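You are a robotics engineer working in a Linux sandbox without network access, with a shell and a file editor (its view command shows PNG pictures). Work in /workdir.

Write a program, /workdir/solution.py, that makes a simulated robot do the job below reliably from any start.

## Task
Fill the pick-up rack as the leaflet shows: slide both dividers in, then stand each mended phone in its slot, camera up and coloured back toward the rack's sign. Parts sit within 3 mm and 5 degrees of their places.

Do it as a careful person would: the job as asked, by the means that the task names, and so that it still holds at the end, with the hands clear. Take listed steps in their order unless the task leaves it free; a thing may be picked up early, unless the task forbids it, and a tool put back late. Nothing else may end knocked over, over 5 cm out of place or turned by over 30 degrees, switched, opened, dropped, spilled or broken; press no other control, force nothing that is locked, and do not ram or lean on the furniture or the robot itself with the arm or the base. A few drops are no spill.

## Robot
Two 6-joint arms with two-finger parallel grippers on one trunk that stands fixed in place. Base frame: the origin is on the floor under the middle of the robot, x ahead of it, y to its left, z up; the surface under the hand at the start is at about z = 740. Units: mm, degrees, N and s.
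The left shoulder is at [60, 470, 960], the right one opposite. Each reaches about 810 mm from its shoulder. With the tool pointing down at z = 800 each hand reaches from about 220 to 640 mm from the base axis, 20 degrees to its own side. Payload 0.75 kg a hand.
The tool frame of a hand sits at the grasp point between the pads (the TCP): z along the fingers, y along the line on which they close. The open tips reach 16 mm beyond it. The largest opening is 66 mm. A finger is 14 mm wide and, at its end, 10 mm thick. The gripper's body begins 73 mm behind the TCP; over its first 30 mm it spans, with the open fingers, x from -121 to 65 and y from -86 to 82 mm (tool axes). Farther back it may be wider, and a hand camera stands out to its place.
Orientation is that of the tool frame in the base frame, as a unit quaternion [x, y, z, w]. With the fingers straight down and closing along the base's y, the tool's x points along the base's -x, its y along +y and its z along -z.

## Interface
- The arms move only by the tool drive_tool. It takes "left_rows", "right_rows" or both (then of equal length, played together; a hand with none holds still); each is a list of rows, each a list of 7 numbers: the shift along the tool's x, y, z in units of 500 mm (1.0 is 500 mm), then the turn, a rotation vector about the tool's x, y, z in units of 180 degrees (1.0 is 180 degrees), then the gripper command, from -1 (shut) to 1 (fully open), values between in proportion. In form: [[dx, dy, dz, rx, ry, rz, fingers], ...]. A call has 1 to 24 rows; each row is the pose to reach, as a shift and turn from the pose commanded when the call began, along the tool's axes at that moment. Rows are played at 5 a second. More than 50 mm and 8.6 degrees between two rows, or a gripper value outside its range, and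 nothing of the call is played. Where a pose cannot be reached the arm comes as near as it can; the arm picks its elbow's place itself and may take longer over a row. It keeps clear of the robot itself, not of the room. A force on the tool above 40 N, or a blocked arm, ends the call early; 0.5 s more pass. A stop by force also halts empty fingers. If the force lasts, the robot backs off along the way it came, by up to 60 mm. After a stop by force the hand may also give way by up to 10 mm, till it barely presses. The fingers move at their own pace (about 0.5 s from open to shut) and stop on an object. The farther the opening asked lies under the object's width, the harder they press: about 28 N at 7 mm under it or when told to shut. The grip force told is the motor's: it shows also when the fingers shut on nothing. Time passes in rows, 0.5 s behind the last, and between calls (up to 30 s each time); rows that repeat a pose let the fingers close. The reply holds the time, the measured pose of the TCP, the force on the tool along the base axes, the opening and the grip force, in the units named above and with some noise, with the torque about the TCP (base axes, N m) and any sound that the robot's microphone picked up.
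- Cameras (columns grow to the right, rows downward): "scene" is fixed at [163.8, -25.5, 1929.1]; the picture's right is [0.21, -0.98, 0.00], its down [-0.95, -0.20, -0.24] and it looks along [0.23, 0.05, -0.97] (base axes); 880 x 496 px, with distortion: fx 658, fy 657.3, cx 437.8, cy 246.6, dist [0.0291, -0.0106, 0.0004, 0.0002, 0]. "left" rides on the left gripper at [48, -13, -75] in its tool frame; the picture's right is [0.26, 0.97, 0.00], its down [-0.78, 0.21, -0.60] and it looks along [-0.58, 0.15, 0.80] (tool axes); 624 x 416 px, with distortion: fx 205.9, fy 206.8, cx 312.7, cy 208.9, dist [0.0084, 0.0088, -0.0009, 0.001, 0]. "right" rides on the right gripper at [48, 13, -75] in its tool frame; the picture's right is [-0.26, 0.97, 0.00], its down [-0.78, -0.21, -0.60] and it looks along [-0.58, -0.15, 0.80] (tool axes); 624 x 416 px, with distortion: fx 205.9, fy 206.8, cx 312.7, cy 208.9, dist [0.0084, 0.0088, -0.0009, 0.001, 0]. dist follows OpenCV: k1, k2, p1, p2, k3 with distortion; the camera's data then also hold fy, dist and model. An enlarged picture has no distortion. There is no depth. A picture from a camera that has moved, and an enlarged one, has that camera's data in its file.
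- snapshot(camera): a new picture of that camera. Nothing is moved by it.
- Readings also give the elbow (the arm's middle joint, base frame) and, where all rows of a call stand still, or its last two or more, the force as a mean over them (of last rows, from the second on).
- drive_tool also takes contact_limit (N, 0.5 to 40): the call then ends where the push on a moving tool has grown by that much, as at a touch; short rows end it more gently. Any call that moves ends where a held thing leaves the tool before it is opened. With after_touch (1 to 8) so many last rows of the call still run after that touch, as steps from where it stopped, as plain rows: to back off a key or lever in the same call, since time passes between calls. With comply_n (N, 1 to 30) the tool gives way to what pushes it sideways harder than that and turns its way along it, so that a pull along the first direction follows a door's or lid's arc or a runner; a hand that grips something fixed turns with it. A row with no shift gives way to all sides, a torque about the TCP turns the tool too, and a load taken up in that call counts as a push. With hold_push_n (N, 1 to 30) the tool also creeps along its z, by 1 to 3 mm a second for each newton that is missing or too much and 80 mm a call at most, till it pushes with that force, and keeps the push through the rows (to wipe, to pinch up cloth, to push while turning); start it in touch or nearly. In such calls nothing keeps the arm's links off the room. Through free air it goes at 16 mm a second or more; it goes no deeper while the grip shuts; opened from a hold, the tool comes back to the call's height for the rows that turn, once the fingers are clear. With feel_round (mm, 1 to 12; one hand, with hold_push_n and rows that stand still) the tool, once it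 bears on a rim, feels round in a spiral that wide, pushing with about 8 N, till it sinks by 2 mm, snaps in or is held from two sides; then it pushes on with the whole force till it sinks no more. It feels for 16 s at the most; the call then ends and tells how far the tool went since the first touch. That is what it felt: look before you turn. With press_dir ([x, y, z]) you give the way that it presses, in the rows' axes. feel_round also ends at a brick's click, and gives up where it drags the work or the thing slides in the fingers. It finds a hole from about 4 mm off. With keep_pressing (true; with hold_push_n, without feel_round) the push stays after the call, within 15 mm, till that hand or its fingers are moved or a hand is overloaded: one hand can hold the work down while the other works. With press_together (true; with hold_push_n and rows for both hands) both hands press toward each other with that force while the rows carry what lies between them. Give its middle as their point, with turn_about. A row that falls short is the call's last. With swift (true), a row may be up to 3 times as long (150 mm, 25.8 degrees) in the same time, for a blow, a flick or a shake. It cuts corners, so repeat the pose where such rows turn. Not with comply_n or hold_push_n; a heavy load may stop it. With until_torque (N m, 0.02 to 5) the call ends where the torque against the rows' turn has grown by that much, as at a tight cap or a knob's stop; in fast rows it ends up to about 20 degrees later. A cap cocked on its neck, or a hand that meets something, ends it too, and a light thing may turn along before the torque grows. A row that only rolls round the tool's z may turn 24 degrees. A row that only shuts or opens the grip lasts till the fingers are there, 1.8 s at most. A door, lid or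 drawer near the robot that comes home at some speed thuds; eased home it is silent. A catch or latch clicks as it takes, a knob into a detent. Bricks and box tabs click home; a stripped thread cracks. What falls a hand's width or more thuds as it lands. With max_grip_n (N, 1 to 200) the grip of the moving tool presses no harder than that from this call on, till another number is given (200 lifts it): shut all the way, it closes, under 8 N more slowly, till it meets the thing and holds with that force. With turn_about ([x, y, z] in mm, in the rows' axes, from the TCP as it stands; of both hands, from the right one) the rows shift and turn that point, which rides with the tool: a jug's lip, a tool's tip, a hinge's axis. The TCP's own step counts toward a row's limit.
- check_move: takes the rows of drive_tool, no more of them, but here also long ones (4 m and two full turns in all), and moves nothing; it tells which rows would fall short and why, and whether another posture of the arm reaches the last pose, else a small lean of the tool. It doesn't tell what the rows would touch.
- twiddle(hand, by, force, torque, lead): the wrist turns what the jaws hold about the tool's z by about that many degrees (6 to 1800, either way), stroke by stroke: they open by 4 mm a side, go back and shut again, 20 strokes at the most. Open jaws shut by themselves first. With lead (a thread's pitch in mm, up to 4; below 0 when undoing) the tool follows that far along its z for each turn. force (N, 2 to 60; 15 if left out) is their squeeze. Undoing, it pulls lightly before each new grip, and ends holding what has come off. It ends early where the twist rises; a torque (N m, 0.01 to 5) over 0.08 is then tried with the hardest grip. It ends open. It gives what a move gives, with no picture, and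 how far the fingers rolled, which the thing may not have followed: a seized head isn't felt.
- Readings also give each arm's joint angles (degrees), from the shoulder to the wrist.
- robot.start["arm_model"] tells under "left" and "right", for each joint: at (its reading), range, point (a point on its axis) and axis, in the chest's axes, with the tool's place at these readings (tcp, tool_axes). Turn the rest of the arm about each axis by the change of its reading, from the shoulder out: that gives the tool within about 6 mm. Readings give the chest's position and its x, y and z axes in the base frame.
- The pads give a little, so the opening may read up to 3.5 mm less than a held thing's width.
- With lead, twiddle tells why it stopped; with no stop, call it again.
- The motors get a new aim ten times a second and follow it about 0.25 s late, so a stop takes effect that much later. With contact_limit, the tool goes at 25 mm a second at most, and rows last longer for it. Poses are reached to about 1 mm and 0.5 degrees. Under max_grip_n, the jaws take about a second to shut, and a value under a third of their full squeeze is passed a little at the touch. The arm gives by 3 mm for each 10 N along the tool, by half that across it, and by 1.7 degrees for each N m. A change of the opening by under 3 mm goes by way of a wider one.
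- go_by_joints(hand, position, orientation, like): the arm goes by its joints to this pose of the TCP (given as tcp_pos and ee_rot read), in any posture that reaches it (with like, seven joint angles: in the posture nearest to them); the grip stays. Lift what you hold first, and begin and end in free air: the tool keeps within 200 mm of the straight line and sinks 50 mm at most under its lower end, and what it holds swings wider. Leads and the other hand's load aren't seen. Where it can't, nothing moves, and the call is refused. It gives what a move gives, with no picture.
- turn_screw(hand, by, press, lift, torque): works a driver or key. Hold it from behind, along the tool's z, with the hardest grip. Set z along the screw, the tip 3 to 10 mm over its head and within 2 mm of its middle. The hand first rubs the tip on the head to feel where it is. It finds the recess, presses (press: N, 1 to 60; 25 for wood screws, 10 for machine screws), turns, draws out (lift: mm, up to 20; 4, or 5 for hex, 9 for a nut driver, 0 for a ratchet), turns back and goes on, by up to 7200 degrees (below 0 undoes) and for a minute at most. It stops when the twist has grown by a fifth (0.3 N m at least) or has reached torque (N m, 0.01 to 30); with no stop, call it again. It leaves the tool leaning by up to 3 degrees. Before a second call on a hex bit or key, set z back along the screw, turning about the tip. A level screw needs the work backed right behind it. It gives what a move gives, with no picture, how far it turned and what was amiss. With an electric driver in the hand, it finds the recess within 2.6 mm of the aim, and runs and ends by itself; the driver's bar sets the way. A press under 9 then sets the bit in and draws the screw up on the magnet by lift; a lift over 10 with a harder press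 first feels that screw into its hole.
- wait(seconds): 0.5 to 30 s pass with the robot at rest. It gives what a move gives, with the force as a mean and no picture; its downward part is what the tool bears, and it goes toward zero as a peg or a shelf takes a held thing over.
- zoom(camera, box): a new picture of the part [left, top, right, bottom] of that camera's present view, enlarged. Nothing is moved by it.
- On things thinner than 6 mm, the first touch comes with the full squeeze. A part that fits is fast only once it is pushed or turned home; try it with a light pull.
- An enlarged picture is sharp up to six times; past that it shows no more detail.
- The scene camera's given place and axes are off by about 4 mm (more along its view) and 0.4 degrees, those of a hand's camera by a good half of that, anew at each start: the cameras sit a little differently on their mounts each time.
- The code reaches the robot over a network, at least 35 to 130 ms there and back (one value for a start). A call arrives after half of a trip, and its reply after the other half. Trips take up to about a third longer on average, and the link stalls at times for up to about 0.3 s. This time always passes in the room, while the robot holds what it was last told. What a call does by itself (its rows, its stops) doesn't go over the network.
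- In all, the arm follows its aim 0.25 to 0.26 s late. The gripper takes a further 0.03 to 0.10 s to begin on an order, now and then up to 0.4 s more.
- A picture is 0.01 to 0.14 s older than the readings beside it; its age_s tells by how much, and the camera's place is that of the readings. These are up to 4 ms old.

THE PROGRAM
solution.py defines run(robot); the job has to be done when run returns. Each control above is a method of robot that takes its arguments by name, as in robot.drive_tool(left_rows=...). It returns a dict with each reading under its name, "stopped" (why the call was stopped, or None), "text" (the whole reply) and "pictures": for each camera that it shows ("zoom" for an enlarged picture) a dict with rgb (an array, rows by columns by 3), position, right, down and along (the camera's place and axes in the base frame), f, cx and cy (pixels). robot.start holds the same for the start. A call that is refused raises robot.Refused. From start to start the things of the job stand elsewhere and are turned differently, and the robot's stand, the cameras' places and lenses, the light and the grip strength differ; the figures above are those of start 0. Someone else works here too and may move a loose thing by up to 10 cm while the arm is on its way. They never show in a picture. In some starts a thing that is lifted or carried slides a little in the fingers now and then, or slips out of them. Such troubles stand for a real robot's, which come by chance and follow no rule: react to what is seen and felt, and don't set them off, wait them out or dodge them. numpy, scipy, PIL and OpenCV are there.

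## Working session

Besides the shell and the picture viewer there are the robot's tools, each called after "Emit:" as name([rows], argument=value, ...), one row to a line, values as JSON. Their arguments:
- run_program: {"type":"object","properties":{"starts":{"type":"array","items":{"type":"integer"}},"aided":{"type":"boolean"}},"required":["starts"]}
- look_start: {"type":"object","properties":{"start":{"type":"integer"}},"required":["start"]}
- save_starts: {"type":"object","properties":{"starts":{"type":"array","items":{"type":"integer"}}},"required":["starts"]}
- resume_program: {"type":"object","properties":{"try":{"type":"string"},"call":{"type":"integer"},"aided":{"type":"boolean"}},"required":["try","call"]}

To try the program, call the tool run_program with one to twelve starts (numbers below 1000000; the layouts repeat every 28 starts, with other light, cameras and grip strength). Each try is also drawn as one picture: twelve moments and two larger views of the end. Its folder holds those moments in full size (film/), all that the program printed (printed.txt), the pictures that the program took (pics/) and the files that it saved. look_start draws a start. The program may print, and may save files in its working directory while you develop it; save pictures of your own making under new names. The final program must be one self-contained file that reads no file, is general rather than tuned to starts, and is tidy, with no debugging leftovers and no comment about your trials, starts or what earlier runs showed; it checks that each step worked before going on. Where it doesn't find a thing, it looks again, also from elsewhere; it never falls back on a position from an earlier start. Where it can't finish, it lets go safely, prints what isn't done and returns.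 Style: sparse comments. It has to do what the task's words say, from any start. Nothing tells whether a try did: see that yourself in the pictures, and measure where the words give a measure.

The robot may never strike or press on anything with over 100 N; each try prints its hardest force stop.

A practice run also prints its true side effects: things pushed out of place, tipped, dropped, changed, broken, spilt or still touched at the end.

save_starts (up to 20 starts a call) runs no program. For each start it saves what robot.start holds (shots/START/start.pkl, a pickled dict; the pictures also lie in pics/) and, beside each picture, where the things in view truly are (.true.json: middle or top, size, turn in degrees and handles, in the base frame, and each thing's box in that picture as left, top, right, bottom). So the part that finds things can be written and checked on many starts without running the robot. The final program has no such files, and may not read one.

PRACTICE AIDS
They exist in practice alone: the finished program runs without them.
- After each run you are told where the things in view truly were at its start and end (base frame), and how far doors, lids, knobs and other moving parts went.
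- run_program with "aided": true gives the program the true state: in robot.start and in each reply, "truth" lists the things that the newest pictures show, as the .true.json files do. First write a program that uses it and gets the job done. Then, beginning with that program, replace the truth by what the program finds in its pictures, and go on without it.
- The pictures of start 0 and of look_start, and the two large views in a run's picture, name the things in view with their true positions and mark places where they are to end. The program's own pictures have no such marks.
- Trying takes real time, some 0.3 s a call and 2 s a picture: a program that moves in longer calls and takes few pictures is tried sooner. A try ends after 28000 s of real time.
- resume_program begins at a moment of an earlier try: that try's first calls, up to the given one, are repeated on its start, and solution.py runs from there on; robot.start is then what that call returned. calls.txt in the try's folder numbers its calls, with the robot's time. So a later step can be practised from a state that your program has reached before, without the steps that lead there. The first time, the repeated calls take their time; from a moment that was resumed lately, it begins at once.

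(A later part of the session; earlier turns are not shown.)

Emit:
run_program(starts=[28,29,30,34,39,32,36,38,33,37,40,41], aided=true)

```text
start 28: the program ran to its end; ended at 1054 s after 812 calls; force stops 0; side effects: none; picture: runs/021_start28/film.png
truly, at the start (base frame, mm): pick-up rack middle [576.0, -218.0, 788.0], turned 83.0 degrees; rack divider middle [350.0, -47.0, 796.0], turned -76.0 degrees; rack divider middle [360.0, -85.0, 796.0], turned -76.0 degrees; white mended phone middle [344.0, 251.0, 755.0], turned -89.0 degrees; blue mended phone middle [592.0, 277.0, 755.0], turned 87.0 degrees; orange mended phone middle [341.0, 71.0, 755.0], turned -90.0 degrees; green mended phone middle [591.0, 97.0, 755.0], turned -92.0 degrees; pink mended phone middle [295.0, 369.0, 754.0], turned 180.0 degrees; black mended phone middle [679.0, 368.0, 751.0], turned -83.0 degrees; red mended phone middle [342.0, 161.0, 755.0], turned 90.0 degrees; yellow mended phone middle [592.0, 187.0, 755.0], turned -92.0 degrees; purple mended phone middle [591.0, 7.0, 755.0], turned -88.0 degrees; divider stand middle [355.0, -68.0, 752.0], turned -76.0 degrees; short phone mat middle [343.0, 206.0, 745.0], turned -91.0 degrees; long phone mat middle [592.0, 187.0, 745.0], turned -90.0 degrees
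truly, at the end (base frame, mm): pick-up rack middle [541.0, -218.0, 788.0], turned 65.0 degrees; rack divider middle [560.0, -179.0, 800.0], turned 65.0 degrees; rack divider middle [524.0, -256.0, 800.0], turned 65.0 degrees; white mended phone middle [470.0, -276.0, 846.0], turned 65.0 degrees; blue mended phone middle [504.0, -203.0, 846.0], turned 65.0 degrees; orange mended phone middle [541.0, -125.0, 846.0], turned 65.0 degrees; green mended phone middle [508.0, -294.0, 828.0], turned 65.0 degrees; pink mended phone middle [543.0, -219.0, 828.0], turned 65.0 degrees; black mended phone middle [575.0, -143.0, 828.0], turned 65.0 degrees; red mended phone middle [545.0, -310.0, 810.0], turned 66.0 degrees; yellow mended phone middle [579.0, -235.0, 810.0], turned 66.0 degrees; purple mended phone middle [613.0, -160.0, 810.0], turned 65.0 degrees; mailer right front ear middle [317.0, 755.0, 741.0], turned to -0.0 degrees (shut 90.0, open 0.0); mailer right wall top middle [405.0, 708.0, 741.0], turned to 0.0 degrees (shut 90.0, open 0.0); mailer right inner wall middle [405.0, 673.0, 741.0], turned to 0.0 degrees (shut 90.0, open 0.0); mailer right outer wall middle [405.0, 744.0, 741.0], turned to -0.0 degrees (shut 90.0, open 0.0)
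truly, parts that move: mailer right front ear turns from 90 (shut) to 0 (open) degrees: -0 at the start, -0 to -0 on the way, -0 at the end; mailer right wall top turns from 90 (shut) to 0 (open) degrees: 0 at the start, 0 to 0 on the way, 0 at the end; mailer right inner wall turns from 90 (shut) to 0 (open) degrees: 0 at the start, 0 to 0 on the way, 0 at the end; mailer right outer wall turns from 90 (shut) to 0 (open) degrees: -0 at the start, -0 to -0 on the way, -0 at the end
Trying again: the right divider is not to be seen.
Trying again: the fingers do not get round the pink phone.
Trying again: the fingers do not get round the pink phone.
Trying again: the fingers do not get round the pink phone.
The rack is filled.
calls 812 real 1465 sim 1054.1

start 29: the program ran to its end; ended at 851 s after 601 calls; force stops 0; side effects: none; picture: runs/021_start29/film.png
truly, at the start (base frame, mm): pick-up rack middle [518.0, -257.0, 788.0], turned -64.0 degrees; rack divider middle [318.0, -81.0, 796.0], turned -59.0 degrees; rack divider middle [338.0, -115.0, 796.0], turned -59.0 degrees; white mended phone middle [362.0, 214.0, 755.0], turned -89.0 degrees; blue mended phone middle [608.0, 239.0, 755.0], turned 82.0 degrees; orange mended phone middle [359.0, 34.0, 755.0], turned -90.0 degrees; green mended phone middle [594.0, 60.0, 755.0], turned -97.0 degrees; pink mended phone middle [364.0, 304.0, 755.0], turned -89.0 degrees; black mended phone middle [615.0, 329.0, 755.0], turned 82.0 degrees; red mended phone middle [360.0, 124.0, 755.0], turned 90.0 degrees; yellow mended phone middle [601.0, 150.0, 755.0], turned -97.0 degrees; purple mended phone middle [586.0, -30.0, 755.0], turned -93.0 degrees; short phone mat middle [361.0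, 169.0, 745.0], turned -91.0 degrees; divider stand middle [329.0, -99.0, 752.0], turned -59.0 degrees; long phone mat middle [601.0, 150.0, 745.0], turned -95.0 degrees; charger middle [328.0, 434.0, 750.0], turned -94.0 degrees
truly, at the end (base frame, mm): pick-up rack middle [520.0, -256.0, 788.0], turned -63.0 degrees; rack divider middle [539.0, -293.0, 800.0], turned -63.0 degrees; rack divider middle [501.0, -219.0, 800.0], turned -63.0 degrees; white mended phone middle [517.0, -163.0, 846.0], turned -63.0 degrees; blue mended phone middle [556.0, -238.0, 846.0], turned -63.0 degrees; orange mended phone middle [593.0, -313.0, 846.0], turned -63.0 degrees; green mended phone middle [483.0, -182.0, 828.0], turned -63.0 degrees; pink mended phone middle [521.0, -256.0, 828.0], turned -63.0 degrees; black mended phone middle [559.0, -331.0, 828.0], turned -63.0 degrees; red mended phone middle [445.0, -200.0, 810.0], turned -63.0 degrees; yellow mended phone middle [486.0, -274.0, 810.0], turned -63.0 degrees; purple mended phone middle [522.0, -348.0, 810.0], turned -63.0 degrees; mailer right front ear middle [317.0, 705.0, 741.0], turned to -0.0 degrees (shut 90.0, open 0.0); mailer right outer wall middle [405.0, 694.0, 741.0], turned to -0.0 degrees (shut 90.0, open 0.0); mailer right wall top middle [405.0, 658.0, 741.0], turned to 0.0 degrees (shut 90.0, open 0.0); mailer front wall middle [316.0, 825.0, 741.0], turned to 0.0 degrees (shut 90.0, open 0.0)
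truly, parts that move: mailer right front ear turns from 90 (shut) to 0 (open) degrees: -0 at the start, -0 to -0 on the way, -0 at the end; mailer right outer wall turns from 90 (shut) to 0 (open) degrees: -0 at the start, -0 to -0 on the way, -0 at the end; mailer right wall top turns from 90 (shut) to 0 (open) degrees: 0 at the start, 0 to 0 on the way, 0 at the end; mailer right inner wall turns from 90 (shut) to 0 (open) degrees: 0 at the start, 0 to 0 on the way, 0 at the end; mailer front wall turns from 90 (shut) to 0 (open) degrees: 0 at the start, 0 to 0 on the way, 0 at the end
The rack is filled.
calls 601 real 1101 sim 851.1

start 30: the program ran to its end; ended at 2088 s after 1807 calls; force stops 0; side effects: none; picture: runs/021_start30/film.png
truly, at the start (base frame, mm): pick-up rack middle [407.0, -388.0, 788.0], turned -33.0 degrees; rack divider middle [338.0, -192.0, 796.0], turned -93.0 degrees; rack divider middle [336.0, -232.0, 796.0], turned -93.0 degrees; white mended phone middle [370.0, 115.0, 755.0], turned -88.0 degrees; blue mended phone middle [576.0, 93.0, 755.0], turned 78.0 degrees; orange mended phone middle [370.0, -65.0, 755.0], turned -89.0 degrees; green mended phone middle [597.0, -68.0, 755.0], turned 53.0 degrees; pink mended phone middle [348.0, 227.0, 755.0], turned -170.0 degrees; black mended phone middle [682.0, 216.0, 750.0], turned -88.0 degrees; red mended phone middle [332.0, 21.0, 755.0], turned -86.0 degrees; yellow mended phone middle [517.0, -173.0, 755.0], turned -110.0 degrees; purple mended phone middle [631.0, -375.0, 744.0], turned 14.0 degrees; short phone mat middle [370.0, 70.0, 745.0], turned -90.0 degrees; long phone mat middle [561.0, 4.0, 745.0], turned -99.0 degrees; divider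 stand middle [337.0, -214.0, 752.0], turned -93.0 degrees; charger middle [328.0, 334.0, 750.0], turned -94.0 degrees
truly, at the end (base frame, mm): pick-up rack middle [368.0, -428.0, 788.0], turned -29.0 degrees; rack divider middle [406.0, -448.0, 800.0], turned -29.0 degrees; rack divider middle [332.0, -407.0, 800.0], turned -28.0 degrees; white mended phone middle [313.0, -354.0, 846.0], turned -28.0 degrees; blue mended phone middle [404.0, -363.0, 800.0], turned -29.0 degrees; orange mended phone middle [460.0, -433.0, 846.0], turned -29.0 degrees; green mended phone middle [296.0, -387.0, 828.0], turned -28.0 degrees; pink mended phone middle [368.0, -429.0, 828.0], turned -28.0 degrees; black mended phone middle [441.0, -468.0, 828.0], turned -29.0 degrees; red mended phone middle [275.0, -424.0, 810.0], turned -28.0 degrees; yellow mended phone middle [349.0, -463.0, 810.0], turned -29.0 degrees; purple mended phone middle [423.0, -502.0, 810.0], turned -29.0 degrees; mailer front wall middle [316.0, 725.0, 741.0], turned to 0.0 degrees (shut 90.0, open 0.0); mailer right front ear middle [317.0, 605.0, 741.0], turned to -0.0 degrees (shut 90.0, open 0.0); mailer middle [405.0, 725.0, 741.0], turned -90.0 degrees; mailer right outer wall middle [405.0, 594.0, 741.0], turned to -0.0 degrees (shut 90.0, open 0.0)
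truly, parts that move: mailer front wall turns from 90 (shut) to 0 (open) degrees: 0 at the start, 0 to 0 on the way, 0 at the end; mailer right front ear turns from 90 (shut) to 0 (open) degrees: -0 at the start, -0 to -0 on the way, -0 at the end; mailer right outer wall turns from 90 (shut) to 0 (open) degrees: -0 at the start, -0 to -0 on the way, -0 at the end; mailer left front ear turns from 90 (shut) to 0 (open) degrees: -0 at the start, -0 to -0 on the way, -0 at the end; mailer right inner wall turns from 90 (shut) to 0 (open) degrees: 0 at the start, 0 to 0 on the way, 0 at the end; mailer right wall top turns from 90 (shut) to 0 (open) degrees: 0 at the start, 0 to 0 on the way, 0 at the end; mailer right back ear turns from 90 (shut) to 0 (open) degrees: 0 at the start, 0 to 0 on the way, 0 at the end; mailer right lid wing turns from 90 (shut) to 0 (open) degrees: 0 at the start, 0 to 0 on the way, 0 at the end
Leaving it for now: the blue phone is not to be seen.
Trying again: the fingers do not get round the blue phone.
Trying again: the blue phone is not where it was.
Trying again: the blue phone is not to be seen.
Trying again: the blue phone is not where it was.
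Trying again: the blue phone is not to be seen.
Leaving it for now: the blue phone is not to be seen.
Trying again: the blue phone is not to be seen.
Trying again: the blue phone is not to be seen.
Trying again: the blue phone is not to be seen.
Trying again: the blue phone is not to be seen.
Trying again: the blue phone is not to be seen.
Leaving it for now: the blue phone is not to be seen.
Not in place: blue phone.
calls 1807 real 2854 sim 2087.7

start 34: the program ran to its end; ended at 975 s after 714 calls; force stops 0; side effects: none; picture: runs/021_start34/film.png
truly, at the start (base frame, mm): pick-up rack middle [593.0, -415.0, 788.0], turned -92.0 degrees; rack divider middle [380.0, -166.0, 796.0], turned -86.0 degrees; rack divider middle [384.0, -206.0, 796.0], turned -86.0 degrees; white mended phone middle [364.0, 85.0, 755.0], turned -83.0 degrees; blue mended phone middle [578.0, 52.0, 755.0], turned -95.0 degrees; orange mended phone middle [379.0, -95.0, 755.0], turned -84.0 degrees; green mended phone middle [551.0, -135.0, 755.0], turned -104.0 degrees; pink mended phone middle [356.0, 174.0, 755.0], turned -83.0 degrees; black mended phone middle [640.0, 148.0, 754.0], turned 105.0 degrees; red mended phone middle [317.0, -12.0, 754.0], turned -85.0 degrees; yellow mended phone middle [570.0, -47.0, 755.0], turned -104.0 degrees; purple mended phone middle [373.0, -462.0, 744.0], turned 100.0 degrees; short phone mat middle [368.0, 40.0, 745.0], turned -85.0 degrees; divider stand middle [382.0, -188.0, 752.0], turned -86.0 degrees; long phone mat middle [570.0, -47.0, 745.0], turned -102.0 degrees; charger middle [328.0, 284.0, 750.0], turned -94.0 degrees
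truly, at the end (base frame, mm): pick-up rack middle [594.0, -415.0, 788.0], turned -92.0 degrees; rack divider middle [595.0, -374.0, 800.0], turned -91.0 degrees; rack divider middle [592.0, -457.0, 800.0], turned -92.0 degrees; white mended phone middle [636.0, -333.0, 846.0], turned -91.0 degrees; blue mended phone middle [633.0, -417.0, 846.0], turned -91.0 degrees; orange mended phone middle [630.0, -501.0, 846.0], turned -92.0 degrees; green mended phone middle [597.0, -334.0, 828.0], turned -93.0 degrees; pink mended phone middle [595.0, -415.0, 828.0], turned -91.0 degrees; black mended phone middle [593.0, -499.0, 828.0], turned -92.0 degrees; red mended phone middle [555.0, -330.0, 810.0], turned -92.0 degrees; yellow mended phone middle [555.0, -415.0, 810.0], turned -91.0 degrees; purple mended phone middle [554.0, -499.0, 810.0], turned -92.0 degrees; mailer front wall middle [316.0, 675.0, 741.0], turned to 0.0 degrees (shut 90.0, open 0.0); mailer left front ear middle [317.0, 795.0, 741.0], turned to -0.0 degrees (shut 90.0, open 0.0); mailer middle [405.0, 675.0, 741.0], turned -90.0 degrees; mailer right front ear middle [317.0, 555.0, 741.0], turned to -0.0 degrees (shut 90.0, open 0.0)
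truly, parts that move: mailer front wall turns from 90 (shut) to 0 (open) degrees: 0 at the start, 0 to 0 on the way, 0 at the end; mailer left front ear turns from 90 (shut) to 0 (open) degrees: -0 at the start, -0 to -0 on the way, -0 at the end; mailer right front ear turns from 90 (shut) to 0 (open) degrees: -0 at the start, -0 to -0 on the way, -0 at the end; mailer right lid wing turns from 90 (shut) to 0 (open) degrees: 0 at the start, 0 to 0 on the way, 0 at the end; mailer right back ear turns from 90 (shut) to 0 (open) degrees: 0 at the start, 0 to 0 on the way, 0 at the end; mailer right inner wall turns from 90 (shut) to 0 (open) degrees: 0 at the start, 0 to 0 on the way, 0 at the end; mailer right wall top turns from 90 (shut) to 0 (open) degrees: 0 at the start, 0 to 0 on the way, 0 at the end
The rack is filled.
calls 714 real 1242 sim 975.2

start 39: the program ran to its end; ended at 1995 s after 1422 calls; force stops 0; side effects: none; picture: runs/021_start39/film.png
truly, at the start (base frame, mm): pick-up rack middle [561.0, -438.0, 788.0], turned -16.0 degrees; rack divider middle [386.0, -198.0, 796.0], turned -83.0 degrees; rack divider middle [391.0, -237.0, 796.0], turned -83.0 degrees; white mended phone middle [383.0, 135.0, 755.0], turned -85.0 degrees; blue mended phone middle [631.0, 30.0, 755.0], turned 75.0 degrees; orange mended phone middle [392.0, -45.0, 755.0], turned -86.0 degrees; green mended phone middle [594.0, -146.0, 755.0], turned -104.0 degrees; pink mended phone middle [379.0, 224.0, 755.0], turned -85.0 degrees; black mended phone middle [649.0, 118.0, 755.0], turned 75.0 degrees; red mended phone middle [387.0, 45.0, 755.0], turned 94.0 degrees; yellow mended phone middle [613.0, -58.0, 755.0], turned -104.0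 degrees; purple mended phone middle [576.0, -234.0, 755.0], turned -100.0 degrees; short phone mat middle [385.0, 90.0, 745.0], turned -87.0 degrees; divider stand middle [388.0, -219.0, 752.0], turned -83.0 degrees; long phone mat middle [613.0, -58.0, 745.0], turned -102.0 degrees; charger middle [378.0, 334.0, 750.0], turned -94.0 degrees
truly, at the end (base frame, mm): pick-up rack middle [566.0, -434.0, 788.0], turned -15.0 degrees; rack divider middle [606.0, -446.0, 800.0], turned -15.0 degrees; rack divider middle [525.0, -424.0, 800.0], turned -15.0 degrees; white mended phone middle [496.0, -373.0, 846.0], turned -15.0 degrees; blue mended phone middle [578.0, -395.0, 846.0], turned -15.0 degrees; orange mended phone middle [659.0, -416.0, 846.0], turned -15.0 degrees; green mended phone middle [486.0, -411.0, 828.0], turned -15.0 degrees; pink mended phone middle [567.0, -434.0, 828.0], turned -15.0 degrees; black mended phone middle [650.0, -455.0, 828.0], turned -15.0 degrees; red mended phone middle [476.0, -450.0, 810.0], turned -15.0 degrees; yellow mended phone middle [556.0, -475.0, 810.0], turned -14.0 degrees; purple mended phone middle [637.0, -494.0, 810.0], turned -15.0 degrees; mailer front wall middle [366.0, 725.0, 741.0], turned to 0.0 degrees (shut 90.0, open 0.0); mailer right front ear middle [367.0, 605.0, 741.0], turned to -0.0 degrees (shut 90.0, open 0.0); mailer middle [455.0, 725.0, 741.0], turned -90.0 degrees; mailer left front ear middle [367.0, 845.0, 741.0], turned to -0.0 degrees (shut 90.0, open 0.0)
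truly, parts that move: mailer front wall turns from 90 (shut) to 0 (open) degrees: 0 at the start, 0 to 0 on the way, 0 at the end; mailer right front ear turns from 90 (shut) to 0 (open) degrees: -0 at the start, -0 to -0 on the way, -0 at the end; mailer left front ear turns from 90 (shut) to 0 (open) degrees: -0 at the start, -0 to -0 on the way, -0 at the end; mailer right inner wall turns from 90 (shut) to 0 (open) degrees: 0 at the start, 0 to 0 on the way, 0 at the end; mailer right wall top turns from 90 (shut) to 0 (open) degrees: 0 at the start, 0 to 0 on the way, 0 at the end; mailer right back ear turns from 90 (shut) to 0 (open) degrees: 0 at the start, 0 to 0 on the way, 0 at the end; mailer right outer wall turns from 90 (shut) to 0 (open) degrees: -0 at the start, -0 to -0 on the way, -0 at the end
Trying again: the green phone is not where it was.
Trying again: the fingers did not get the yellow phone.
Trying again: the rack is not where it was.
Trying again: the red phone is not where it was.
The rack is filled.
calls 1422 real 2274 sim 1994.8

start 32: the program ran to its end; ended at 1215 s after 922 calls; force stops 0; side effects: none; picture: runs/021_start32/film.png
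truly, at the start (base frame, mm): pick-up rack middle [542.0, -399.0, 788.0], turned 24.0 degrees; rack divider middle [408.0, -107.0, 796.0], turned -113.0 degrees; rack divider middle [392.0, -144.0, 796.0], turned -113.0 degrees; white mended phone middle [368.0, 161.0, 755.0], turned -71.0 degrees; blue mended phone middle [626.0, 123.0, 755.0], turned 85.0 degrees; orange mended phone middle [321.0, -305.0, 744.0], turned 15.0 degrees; green mended phone middle [619.0, -56.0, 755.0], turned -94.0 degrees; pink mended phone middle [341.0, 247.0, 755.0], turned -71.0 degrees; black mended phone middle [708.0, 237.0, 751.0], turned -80.0 degrees; red mended phone middle [395.0, 75.0, 755.0], turned 108.0 degrees; yellow mended phone middle [623.0, 33.0, 755.0], turned -94.0 degrees; purple mended phone middle [582.0, -166.0, 754.0], turned -96.0 degrees; mailer right outer wall middle [405.0, 594.0, 741.0], turned to -0.0 degrees (shut 90.0, open 0.0); mailer right front ear middle [317.0, 605.0, 741.0], turned to -0.0 degrees (shut 90.0, open 0.0); mailer middle [405.0, 725.0, 741.0], turned -90.0 degrees; mailer right wall top middle [405.0, 558.0, 741.0], turned to 0.0 degrees (shut 90.0, open 0.0)
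truly, at the end (base frame, mm): pick-up rack middle [543.0, -400.0, 788.0], turned 23.0 degrees; rack divider middle [581.0, -384.0, 800.0], turned 24.0 degrees; rack divider middle [505.0, -417.0, 800.0], turned 23.0 degrees; white mended phone middle [451.0, -398.0, 846.0], turned 23.0 degrees; blue mended phone middle [526.0, -362.0, 846.0], turned 24.0 degrees; orange mended phone middle [603.0, -330.0, 846.0], turned 24.0 degrees; green mended phone middle [467.0, -435.0, 828.0], turned 23.0 degrees; pink mended phone middle [482.0, -472.0, 810.0], turned 23.0 degrees; black mended phone middle [620.0, -366.0, 828.0], turned 24.0 degrees; red mended phone middle [543.0, -402.0, 828.0], turned 23.0 degrees; yellow mended phone middle [559.0, -438.0, 810.0], turned 23.0 degrees; purple mended phone middle [634.0, -406.0, 810.0], turned 24.0 degrees; mailer front wall middle [316.0, 725.0, 741.0], turned to 0.0 degrees (shut 90.0, open 0.0); mailer right front ear middle [317.0, 605.0, 741.0], turned to -0.0 degrees (shut 90.0, open 0.0); mailer middle [405.0, 725.0, 741.0], turned -90.0 degrees; mailer right outer wall middle [405.0, 594.0, 741.0], turned to -0.0 degrees (shut 90.0, open 0.0)
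truly, parts that move: mailer right outer wall turns from 90 (shut) to 0 (open) degrees: -0 at the start, -0 to -0 on the way, -0 at the end; mailer right front ear turns from 90 (shut) to 0 (open) degrees: -0 at the start, -0 to -0 on the way, -0 at the end; mailer right wall top turns from 90 (shut) to 0 (open) degrees: 0 at the start, 0 to 0 on the way, 0 at the end; mailer front wall turns from 90 (shut) to 0 (open) degrees: 0 at the start, 0 to 0 on the way, 0 at the end; mailer left front ear turns from 90 (shut) to 0 (open) degrees: -0 at the start, -0 to -0 on the way, -0 at the end; mailer right inner wall turns from 90 (shut) to 0 (open) degrees: 0 at the start, 0 to 0 on the way, 0 at the end; mailer right lid wing turns from 90 (shut) to 0 (open) degrees: 0 at the start, 0 to 0 on the way, 0 at the end; mailer right back ear turns from 90 (shut) to 0 (open) degrees: 0 at the start, 0 to 0 on the way, 0 at the end
Trying again: the red phone is not to be seen.
Trying again: the red phone is not to be seen.
Trying again: the red phone is not to be seen.
Trying again: the red phone is not to be seen.
Trying again: the red phone is not to be seen.
Leaving it for now: the red phone is not to be seen.
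Trying again: the red phone is not to be seen.
Trying again: the red phone is not to be seen.
The rack is filled.
calls 922 real 1596 sim 1214.7

start 36: the program ran to its end; ended at 1150 s after 846 calls; force stops 0; side effects: none; picture: runs/021_start36/film.png
truly, at the start (base frame, mm): pick-up rack middle [591.0, -259.0, 788.0], turned 59.0 degrees; rack divider middle [370.0, -54.0, 796.0], turned -88.0 degrees; rack divider middle [372.0, -94.0, 796.0], turned -88.0 degrees; white mended phone middle [378.0, 199.0, 755.0], turned -88.0 degrees; blue mended phone middle [543.0, 223.0, 755.0], turned 83.0 degrees; orange mended phone middle [378.0, 19.0, 755.0], turned -89.0 degrees; green mended phone middle [532.0, 44.0, 755.0], turned -96.0 degrees; pink mended phone middle [352.0, 322.0, 752.0], turned 99.0 degrees; black mended phone middle [563.0, 343.0, 752.0], turned 77.0 degrees; red mended phone middle [339.0, -241.0, 744.0], turned -83.0 degrees; yellow mended phone middle [537.0, 134.0, 755.0], turned -96.0 degrees; purple mended phone middle [526.0, -46.0, 755.0], turned -92.0 degrees; divider stand middle [371.0, -75.0, 752.0], turned -88.0 degrees; short phone mat middle [378.0, 154.0, 745.0], turned -90.0 degrees; long phone mat middle [537.0, 134.0, 745.0], turned -94.0 degrees
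truly, at the end (base frame, mm): pick-up rack middle [560.0, -261.0, 788.0], turned 54.0 degrees; rack divider middle [584.0, -226.0, 800.0], turned 54.0 degrees; rack divider middle [535.0, -294.0, 800.0], turned 54.0 degrees; white mended phone middle [479.0, -304.0, 846.0], turned 54.0 degrees; blue mended phone middle [527.0, -238.0, 846.0], turned 54.0 degrees; orange mended phone middle [576.0, -172.0, 846.0], turned 54.0 degrees; green mended phone middle [510.0, -330.0, 828.0], turned 54.0 degrees; pink mended phone middle [560.0, -261.0, 828.0], turned 54.0 degrees; black mended phone middle [610.0, -193.0, 828.0], turned 54.0 degrees; red mended phone middle [542.0, -352.0, 810.0], turned 54.0 degrees; yellow mended phone middle [593.0, -286.0, 810.0], turned 54.0 degrees; purple mended phone middle [641.0, -220.0, 810.0], turned 54.0 degrees; mailer right front ear middle [317.0, 705.0, 741.0], turned to -0.0 degrees (shut 90.0, open 0.0); mailer right outer wall middle [405.0, 694.0, 741.0], turned to -0.0 degrees (shut 90.0, open 0.0); mailer front wall middle [316.0, 825.0, 741.0], turned to 0.0 degrees (shut 90.0, open 0.0); mailer right wall top middle [405.0, 658.0, 741.0], turned to 0.0 degrees (shut 90.0, open 0.0)
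truly, parts that move: mailer right front ear turns from 90 (shut) to 0 (open) degrees: -0 at the start, -0 to -0 on the way, -0 at the end; mailer right outer wall turns from 90 (shut) to 0 (open) degrees: -0 at the start, -0 to -0 on the way, -0 at the end; mailer front wall turns from 90 (shut) to 0 (open) degrees: 0 at the start, 0 to 0 on the way, 0 at the end; mailer right wall top turns from 90 (shut) to 0 (open) degrees: 0 at the start, 0 to 0 on the way, 0 at the end; mailer right inner wall turns from 90 (shut) to 0 (open) degrees: 0 at the start, 0 to 0 on the way, 0 at the end
Trying again: the fingers do not get round the black phone.
Trying again: the fingers do not get round the black phone.
Trying again: the fingers do not get round the black phone.
The rack is filled.
calls 846 real 1473 sim 1150.0

start 38: the program ran to its end; ended at 3201 s after 2580 calls; force stops 0; side effects: none; picture: runs/021_start38/film.png
truly, at the start (base frame, mm): pick-up rack middle [494.0, -357.0, 788.0], turned -24.0 degrees; rack divider middle [346.0, -165.0, 796.0], turned -105.0 degrees; rack divider middle [335.0, -203.0, 796.0], turned -105.0 degrees; white mended phone middle [315.0, 178.0, 755.0], turned -68.0 degrees; blue mended phone middle [599.0, 174.0, 755.0], turned 76.0 degrees; orange mended phone middle [356.0, -14.0, 755.0], turned -91.0 degrees; green mended phone middle [566.0, -3.0, 755.0], turned -103.0 degrees; pink mended phone middle [315.0, 282.0, 753.0], turned 95.0 degrees; black mended phone middle [616.0, 263.0, 755.0], turned 76.0 degrees; red mended phone middle [360.0, 76.0, 755.0], turned 89.0 degrees; yellow mended phone middle [582.0, 86.0, 755.0], turned -103.0 degrees; purple mended phone middle [620.0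, -159.0, 746.0], turned 144.0 degrees; divider stand middle [340.0, -186.0, 752.0], turned -105.0 degrees; short phone mat middle [361.0, 121.0, 745.0], turned -92.0 degrees; long phone mat middle [582.0, 86.0, 745.0], turned -101.0 degrees
truly, at the end (base frame, mm): pick-up rack middle [501.0, -348.0, 788.0], turned -18.0 degrees; rack divider middle [541.0, -361.0, 800.0], turned -18.0 degrees; rack divider middle [460.0, -336.0, 800.0], turned -18.0 degrees; white mended phone middle [315.0, 178.0, 755.0], turned -68.0 degrees; blue mended phone middle [502.0, -307.0, 846.0], turned -17.0 degrees; orange mended phone middle [594.0, -333.0, 847.0], turned -18.0 degrees; green mended phone middle [421.0, -325.0, 828.0], turned -18.0 degrees; pink mended phone middle [498.0, -349.0, 828.0], turned -19.0 degrees; black mended phone middle [434.0, -285.0, 846.0], turned -18.0 degrees; red mended phone middle [409.0, -361.0, 810.0], turned -18.0 degrees; yellow mended phone middle [487.0, -385.0, 810.0], turned -18.0 degrees; purple mended phone middle [620.0, -160.0, 746.0], turned 144.0 degrees; mailer right front ear middle [317.0, 655.0, 741.0], turned to -0.0 degrees (shut 90.0, open 0.0); mailer front wall middle [316.0, 775.0, 741.0], turned to 0.0 degrees (shut 90.0, open 0.0); mailer right outer wall middle [405.0, 644.0, 741.0], turned to -0.0 degrees (shut 90.0, open 0.0); mailer middle [405.0, 775.0, 741.0], turned -90.0 degrees
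truly, parts that move: mailer right front ear turns from 90 (shut) to 0 (open) degrees: -0 at the start, -0 to -0 on the way, -0 at the end; mailer front wall turns from 90 (shut) to 0 (open) degrees: 0 at the start, 0 to 0 on the way, 0 at the end; mailer right outer wall turns from 90 (shut) to 0 (open) degrees: -0 at the start, -0 to -0 on the way, -0 at the end; mailer right inner wall turns from 90 (shut) to 0 (open) degrees: 0 at the start, 0 to 0 on the way, 0 at the end; mailer right wall top turns from 90 (shut) to 0 (open) degrees: 0 at the start, 0 to 0 on the way, 0 at the end; mailer right lid wing turns from 90 (shut) to 0 (open) degrees: 0 at the start, 0 to 0 on the way, 0 at the end; mailer right back ear turns from 90 (shut) to 0 (open) degrees: 0 at the start, 0 to 0 on the way, 0 at the end; mailer lid turns from 90 (shut) to 0 (open) degrees: -0 at the start, -0 to -0 on the way, -0 at the end
Leaving it for now: the purple phone is not where it was.
Trying again: the purple phone is not where it was.
Trying again: the purple phone is not where it was.
Trying again: the purple phone is not where it was.
Trying again: the purple phone is not where it was.
Trying again: the purple phone is not where it was.
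Leaving it for now: the purple phone is not where it was.
Trying again: the purple phone is not where it was.
Trying again: the purple phone is not where it was.
Trying again: the purple phone is not where it was.
Trying again: the purple phone is not where it was.
Trying again: the purple phone is not where it was.
Leaving it for now: the purple phone is not where it was.
Not in place: black phone, purple phone.
calls 2580 real 3905 sim 3200.5

start 33: the program ran to its end; ended at 1041 s after 766 calls; force stops 0; side effects: none; picture: runs/021_start33/film.png
truly, at the start (base frame, mm): pick-up rack middle [471.0, -333.0, 788.0], turned -56.0 degrees; rack divider middle [351.0, -79.0, 796.0], turned -115.0 degrees; rack divider middle [334.0, -116.0, 796.0], turned -115.0 degrees; white mended phone middle [351.0, 183.0, 755.0], turned -88.0 degrees; blue mended phone middle [513.0, 184.0, 755.0], turned 87.0 degrees; orange mended phone middle [351.0, 3.0, 755.0], turned -89.0 degrees; green mended phone middle [513.0, 4.0, 755.0], turned -92.0 degrees; pink mended phone middle [330.0, 287.0, 755.0], turned 93.0 degrees; black mended phone middle [472.0, 270.0, 755.0], turned 88.0 degrees; red mended phone middle [351.0, 93.0, 755.0], turned 91.0 degrees; yellow mended phone middle [513.0, 94.0, 755.0], turned -92.0 degrees; purple mended phone middle [514.0, -86.0, 755.0], turned -88.0 degrees; short phone mat middle [351.0, 138.0, 745.0], turned -90.0 degrees; long phone mat middle [513.0, 94.0, 745.0], turned -90.0 degrees; divider stand middle [342.0, -99.0, 752.0], turned -115.0 degrees; charger middle [328.0, 384.0, 750.0], turned -94.0 degrees
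truly, at the end (base frame, mm): pick-up rack middle [473.0, -331.0, 788.0], turned -57.0 degrees; rack divider middle [450.0, -296.0, 800.0], turned -57.0 degrees; rack divider middle [496.0, -366.0, 800.0], turned -57.0 degrees; white mended phone middle [459.0, -239.0, 846.0], turned -57.0 degrees; blue mended phone middle [505.0, -310.0, 846.0], turned -57.0 degrees; orange mended phone middle [551.0, -379.0, 846.0], turned -57.0 degrees; green mended phone middle [427.0, -261.0, 828.0], turned -57.0 degrees; pink mended phone middle [472.0, -331.0, 828.0], turned -57.0 degrees; black mended phone middle [518.0, -402.0, 828.0], turned -57.0 degrees; red mended phone middle [393.0, -283.0, 810.0], turned -57.0 degrees; yellow mended phone middle [439.0, -354.0, 810.0], turned -56.0 degrees; purple mended phone middle [485.0, -425.0, 810.0], turned -58.0 degrees; mailer right front ear middle [317.0, 655.0, 741.0], turned to -0.0 degrees (shut 90.0, open 0.0); mailer front wall middle [316.0, 775.0, 741.0], turned to 0.0 degrees (shut 90.0, open 0.0); mailer right outer wall middle [405.0, 644.0, 741.0], turned to -0.0 degrees (shut 90.0, open 0.0); mailer middle [405.0, 775.0, 741.0], turned -90.0 degrees
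truly, parts that move: mailer right front ear turns from 90 (shut) to 0 (open) degrees: -0 at the start, -0 to -0 on the way, -0 at the end; mailer front wall turns from 90 (shut) to 0 (open) degrees: 0 at the start, 0 to 0 on the way, 0 at the end; mailer right outer wall turns from 90 (shut) to 0 (open) degrees: -0 at the start, -0 to -0 on the way, -0 at the end
Trying again: the purple phone does not go home.
Trying again: the fingers do not get round the black phone.
The rack is filled.
calls 766 real 1422 sim 1041.3

start 37: the program ran to its end; ended at 1165 s after 792 calls; force stops 1, the hardest at 40 N; side effects: none; picture: runs/021_start37/film.png
truly, at the start (base frame, mm): pick-up rack middle [391.0, -397.0, 788.0], turned -41.0 degrees; rack divider middle [352.0, -160.0, 796.0], turned -78.0 degrees; rack divider middle [361.0, -199.0, 796.0], turned -78.0 degrees; white mended phone middle [370.0, 102.0, 755.0], turned -93.0 degrees; blue mended phone middle [562.0, 56.0, 755.0], turned 91.0 degrees; orange mended phone middle [365.0, -81.0, 755.0], turned -96.0 degrees; green mended phone middle [593.0, -136.0, 753.0], turned 144.0 degrees; pink mended phone middle [378.0, 192.0, 755.0], turned -93.0 degrees; black mended phone middle [607.0, 197.0, 750.0], turned 81.0 degrees; red mended phone middle [362.0, 12.0, 755.0], turned 86.0 degrees; yellow mended phone middle [538.0, -21.0, 755.0], turned -94.0 degrees; purple mended phone middle [618.0, -423.0, 744.0], turned 171.0 degrees; mailer right outer wall middle [405.0, 544.0, 741.0], turned to -0.0 degrees (shut 90.0, open 0.0); mailer middle [405.0, 675.0, 741.0], turned -90.0 degrees; mailer right front ear middle [317.0, 555.0, 741.0], turned to -0.0 degrees (shut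 90.0, open 0.0); mailer right wall top middle [405.0, 508.0, 741.0], turned to 0.0 degrees (shut 90.0, open 0.0)
truly, at the end (base frame, mm): pick-up rack middle [390.0, -397.0, 788.0], turned -41.0 degrees; rack divider middle [359.0, -369.0, 800.0], turned -41.0 degrees; rack divider middle [422.0, -424.0, 800.0], turned -41.0 degrees; white mended phone middle [353.0, -313.0, 846.0], turned -41.0 degrees; blue mended phone middle [415.0, -366.0, 846.0], turned -41.0 degrees; orange mended phone middle [480.0, -422.0, 846.0], turned -41.0 degrees; green mended phone middle [327.0, -343.0, 828.0], turned -41.0 degrees; pink mended phone middle [389.0, -398.0, 828.0], turned -41.0 degrees; black mended phone middle [454.0, -452.0, 828.0], turned -41.0 degrees; red mended phone middle [301.0, -372.0, 810.0], turned -41.0 degrees; yellow mended phone middle [365.0, -427.0, 810.0], turned -41.0 degrees; purple mended phone middle [427.0, -483.0, 810.0], turned -41.0 degrees; mailer front wall middle [316.0, 675.0, 741.0], turned to 0.0 degrees (shut 90.0, open 0.0); mailer left front ear middle [317.0, 795.0, 741.0], turned to -0.0 degrees (shut 90.0, open 0.0); mailer middle [405.0, 675.0, 741.0], turned -90.0 degrees; mailer right front ear middle [317.0, 555.0, 741.0], turned to -0.0 degrees (shut 90.0, open 0.0)
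truly, parts that move: mailer right outer wall turns from 90 (shut) to 0 (open) degrees: -0 at the start, -0 to -0 on the way, -0 at the end; mailer right front ear turns from 90 (shut) to 0 (open) degrees: -0 at the start, -0 to -0 on the way, -0 at the end; mailer right wall top turns from 90 (shut) to 0 (open) degrees: 0 at the start, 0 to 0 on the way, 0 at the end; mailer front wall turns from 90 (shut) to 0 (open) degrees: 0 at the start, 0 to 0 on the way, 0 at the end; mailer left front ear turns from 90 (shut) to 0 (open) degrees: -0 at the start, -0 to -0 on the way, -0 at the end; mailer right lid wing turns from 90 (shut) to 0 (open) degrees: 0 at the start, 0 to 0 on the way, 0 at the end; mailer right back ear turns from 90 (shut) to 0 (open) degrees: 0 at the start, 0 to 0 on the way, 0 at the end; mailer right inner wall turns from 90 (shut) to 0 (open) degrees: 0 at the start, 0 to 0 on the way, 0 at the end
Trying again: the black phone is not where it was.
Trying again: the fingers do not get round the black phone.
Trying again: no place for the left camera to look from.
Trying again: no place for the left camera to look from.
Trying again: the right hand has met something.
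The rack is filled.
calls 792 real 1519 sim 1164.7

start 40: the program ran to its end; ended at 867 s after 614 calls; force stops 0; side effects: none; picture: runs/021_start40/film.png
truly, at the start (base frame, mm): pick-up rack middle [385.0, -297.0, 788.0], turned 177.0 degrees; rack divider middle [379.0, -95.0, 796.0], turned -90.0 degrees; rack divider middle [379.0, -135.0, 796.0], turned -90.0 degrees; white mended phone middle [386.0, 159.0, 755.0], turned -92.0 degrees; blue mended phone middle [639.0, 164.0, 755.0], turned -95.0 degrees; orange mended phone middle [374.0, -20.0, 755.0], turned -93.0 degrees; green mended phone middle [622.0, -363.0, 744.0], turned -171.0 degrees; pink mended phone middle [336.0, 275.0, 753.0], turned 46.0 degrees; black mended phone middle [629.0, 276.0, 755.0], turned 173.0 degrees; red mended phone middle [380.0, 70.0, 755.0], turned 87.0 degrees; yellow mended phone middle [553.0, 23.0, 755.0], turned -161.0 degrees; purple mended phone middle [547.0, -103.0, 755.0], turned 91.0 degrees; short phone mat middle [383.0, 114.0, 745.0], turned -94.0 degrees; divider stand middle [379.0, -117.0, 752.0], turned -90.0 degrees; long phone mat middle [586.0, 79.0, 745.0], turned -96.0 degrees; charger middle [328.0, 384.0, 750.0], turned -94.0 degrees
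truly, at the end (base frame, mm): pick-up rack middle [385.0, -297.0, 788.0], turned 177.0 degrees; rack divider middle [428.0, -299.0, 800.0], turned 177.0 degrees; rack divider middle [344.0, -294.0, 800.0], turned 177.0 degrees; white mended phone middle [467.0, -341.0, 846.0], turned 177.0 degrees; blue mended phone middle [384.0, -338.0, 846.0], turned 177.0 degrees; orange mended phone middle [300.0, -332.0, 846.0], turned 177.0 degrees; green mended phone middle [469.0, -302.0, 828.0], turned 177.0 degrees; pink mended phone middle [385.0, -297.0, 828.0], turned 177.0 degrees; black mended phone middle [303.0, -294.0, 828.0], turned 176.0 degrees; red mended phone middle [470.0, -262.0, 810.0], turned 177.0 degrees; yellow mended phone middle [387.0, -256.0, 810.0], turned 177.0 degrees; purple mended phone middle [305.0, -251.0, 810.0], turned 176.0 degrees; mailer right outer wall middle [405.0, 644.0, 741.0], turned to -0.0 degrees (shut 90.0, open 0.0); mailer middle [405.0, 775.0, 741.0], turned -90.0 degrees; mailer right wall top middle [405.0, 608.0, 741.0], turned to 0.0 degrees (shut 90.0, open 0.0); mailer right inner wall middle [405.0, 573.0, 741.0], turned to 0.0 degrees (shut 90.0, open 0.0)
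truly, parts that move: mailer right outer wall turns from 90 (shut) to 0 (open) degrees: -0 at the start, -0 to -0 on the way, -0 at the end; mailer right wall top turns from 90 (shut) to 0 (open) degrees: 0 at the start, 0 to 0 on the way, 0 at the end; mailer right inner wall turns from 90 (shut) to 0 (open) degrees: 0 at the start, 0 to 0 on the way, 0 at the end; mailer right front ear turns from 90 (shut) to 0 (open) degrees: -0 at the start, -0 to -0 on the way, -0 at the end; mailer front wall turns from 90 (shut) to 0 (open) degrees: 0 at the start, 0 to 0 on the way, 0 at the end; mailer right lid wing turns from 90 (shut) to 0 (open) degrees: 0 at the start, 0 to 0 on the way, 0 at the end; mailer right back ear turns from 90 (shut) to 0 (open) degrees: 0 at the start, 0 to 0 on the way, 0 at the end
Trying again: the fingers do not get round the black phone.
Trying again: the fingers do not get round the black phone.
The rack is filled.
calls 614 real 1148 sim 866.6

start 41: the program ran to its end; ended at 1006 s after 731 calls; force stops 0; side effects: none; picture: runs/021_start41/film.png
truly, at the start (base frame, mm): pick-up rack middle [439.0, -275.0, 788.0], turned 0.0 degrees; rack divider middle [336.0, -131.0, 796.0], turned -105.0 degrees; rack divider middle [326.0, -170.0, 796.0], turned -105.0 degrees; white mended phone middle [359.0, 153.0, 755.0], turned -83.0 degrees; blue mended phone middle [526.0, 117.0, 755.0], turned 90.0 degrees; orange mended phone middle [375.0, -27.0, 755.0], turned -84.0 degrees; green mended phone middle [536.0, -63.0, 755.0], turned -89.0 degrees; pink mended phone middle [397.0, 279.0, 753.0], turned -55.0 degrees; black mended phone middle [570.0, 243.0, 753.0], turned -62.0 degrees; red mended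 phone middle [367.0, 63.0, 755.0], turned 96.0 degrees; yellow mended phone middle [531.0, 27.0, 755.0], turned -89.0 degrees; purple mended phone middle [627.0, -153.0, 751.0], turned -99.0 degrees; short phone mat middle [363.0, 108.0, 745.0], turned -85.0 degrees; divider stand middle [331.0, -152.0, 752.0], turned -105.0 degrees; long phone mat middle [531.0, 27.0, 745.0], turned -87.0 degrees; charger middle [328.0, 385.0, 750.0], turned -94.0 degrees
truly, at the end (base frame, mm): pick-up rack middle [439.0, -276.0, 788.0], turned 0.0 degrees; rack divider middle [482.0, -276.0, 800.0], turned 0.0 degrees; rack divider middle [398.0, -276.0, 800.0], turned 0.0 degrees; white mended phone middle [354.0, -237.0, 846.0], turned 0.0 degrees; blue mended phone middle [439.0, -237.0, 846.0], turned 0.0 degrees; orange mended phone middle [522.0, -234.0, 846.0], turned 0.0 degrees; green mended phone middle [354.0, -277.0, 828.0], turned 0.0 degrees; pink mended phone middle [438.0, -276.0, 828.0], turned 0.0 degrees; black mended phone middle [523.0, -277.0, 828.0], turned 0.0 degrees; red mended phone middle [354.0, -318.0, 810.0], turned 0.0 degrees; yellow mended phone middle [439.0, -317.0, 810.0], turned 0.0 degrees; purple mended phone middle [522.0, -317.0, 810.0], turned 0.0 degrees; mailer right front ear middle [317.0, 655.0, 741.0], turned to -0.0 degrees (shut 90.0, open 0.0); mailer front wall middle [316.0, 775.0, 741.0], turned to 0.0 degrees (shut 90.0, open 0.0); mailer right outer wall middle [405.0, 644.0, 741.0], turned to -0.0 degrees (shut 90.0, open 0.0); mailer middle [405.0, 775.0, 741.0], turned -90.0 degrees
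truly, parts that move: mailer right front ear turns from 90 (shut) to 0 (open) degrees: -0 at the start, -0 to -0 on the way, -0 at the end; mailer front wall turns from 90 (shut) to 0 (open) degrees: 0 at the start, 0 to 0 on the way, 0 at the end; mailer right outer wall turns from 90 (shut) to 0 (open) degrees: -0 at the start, -0 to -0 on the way, -0 at the end; mailer right inner wall turns from 90 (shut) to 0 (open) degrees: 0 at the start, 0 to 0 on the way, 0 at the end; mailer right wall top turns from 90 (shut) to 0 (open) degrees: 0 at the start, 0 to 0 on the way, 0 at the end
The rack is filled.
calls 731 real 1264 sim 1006.0
```

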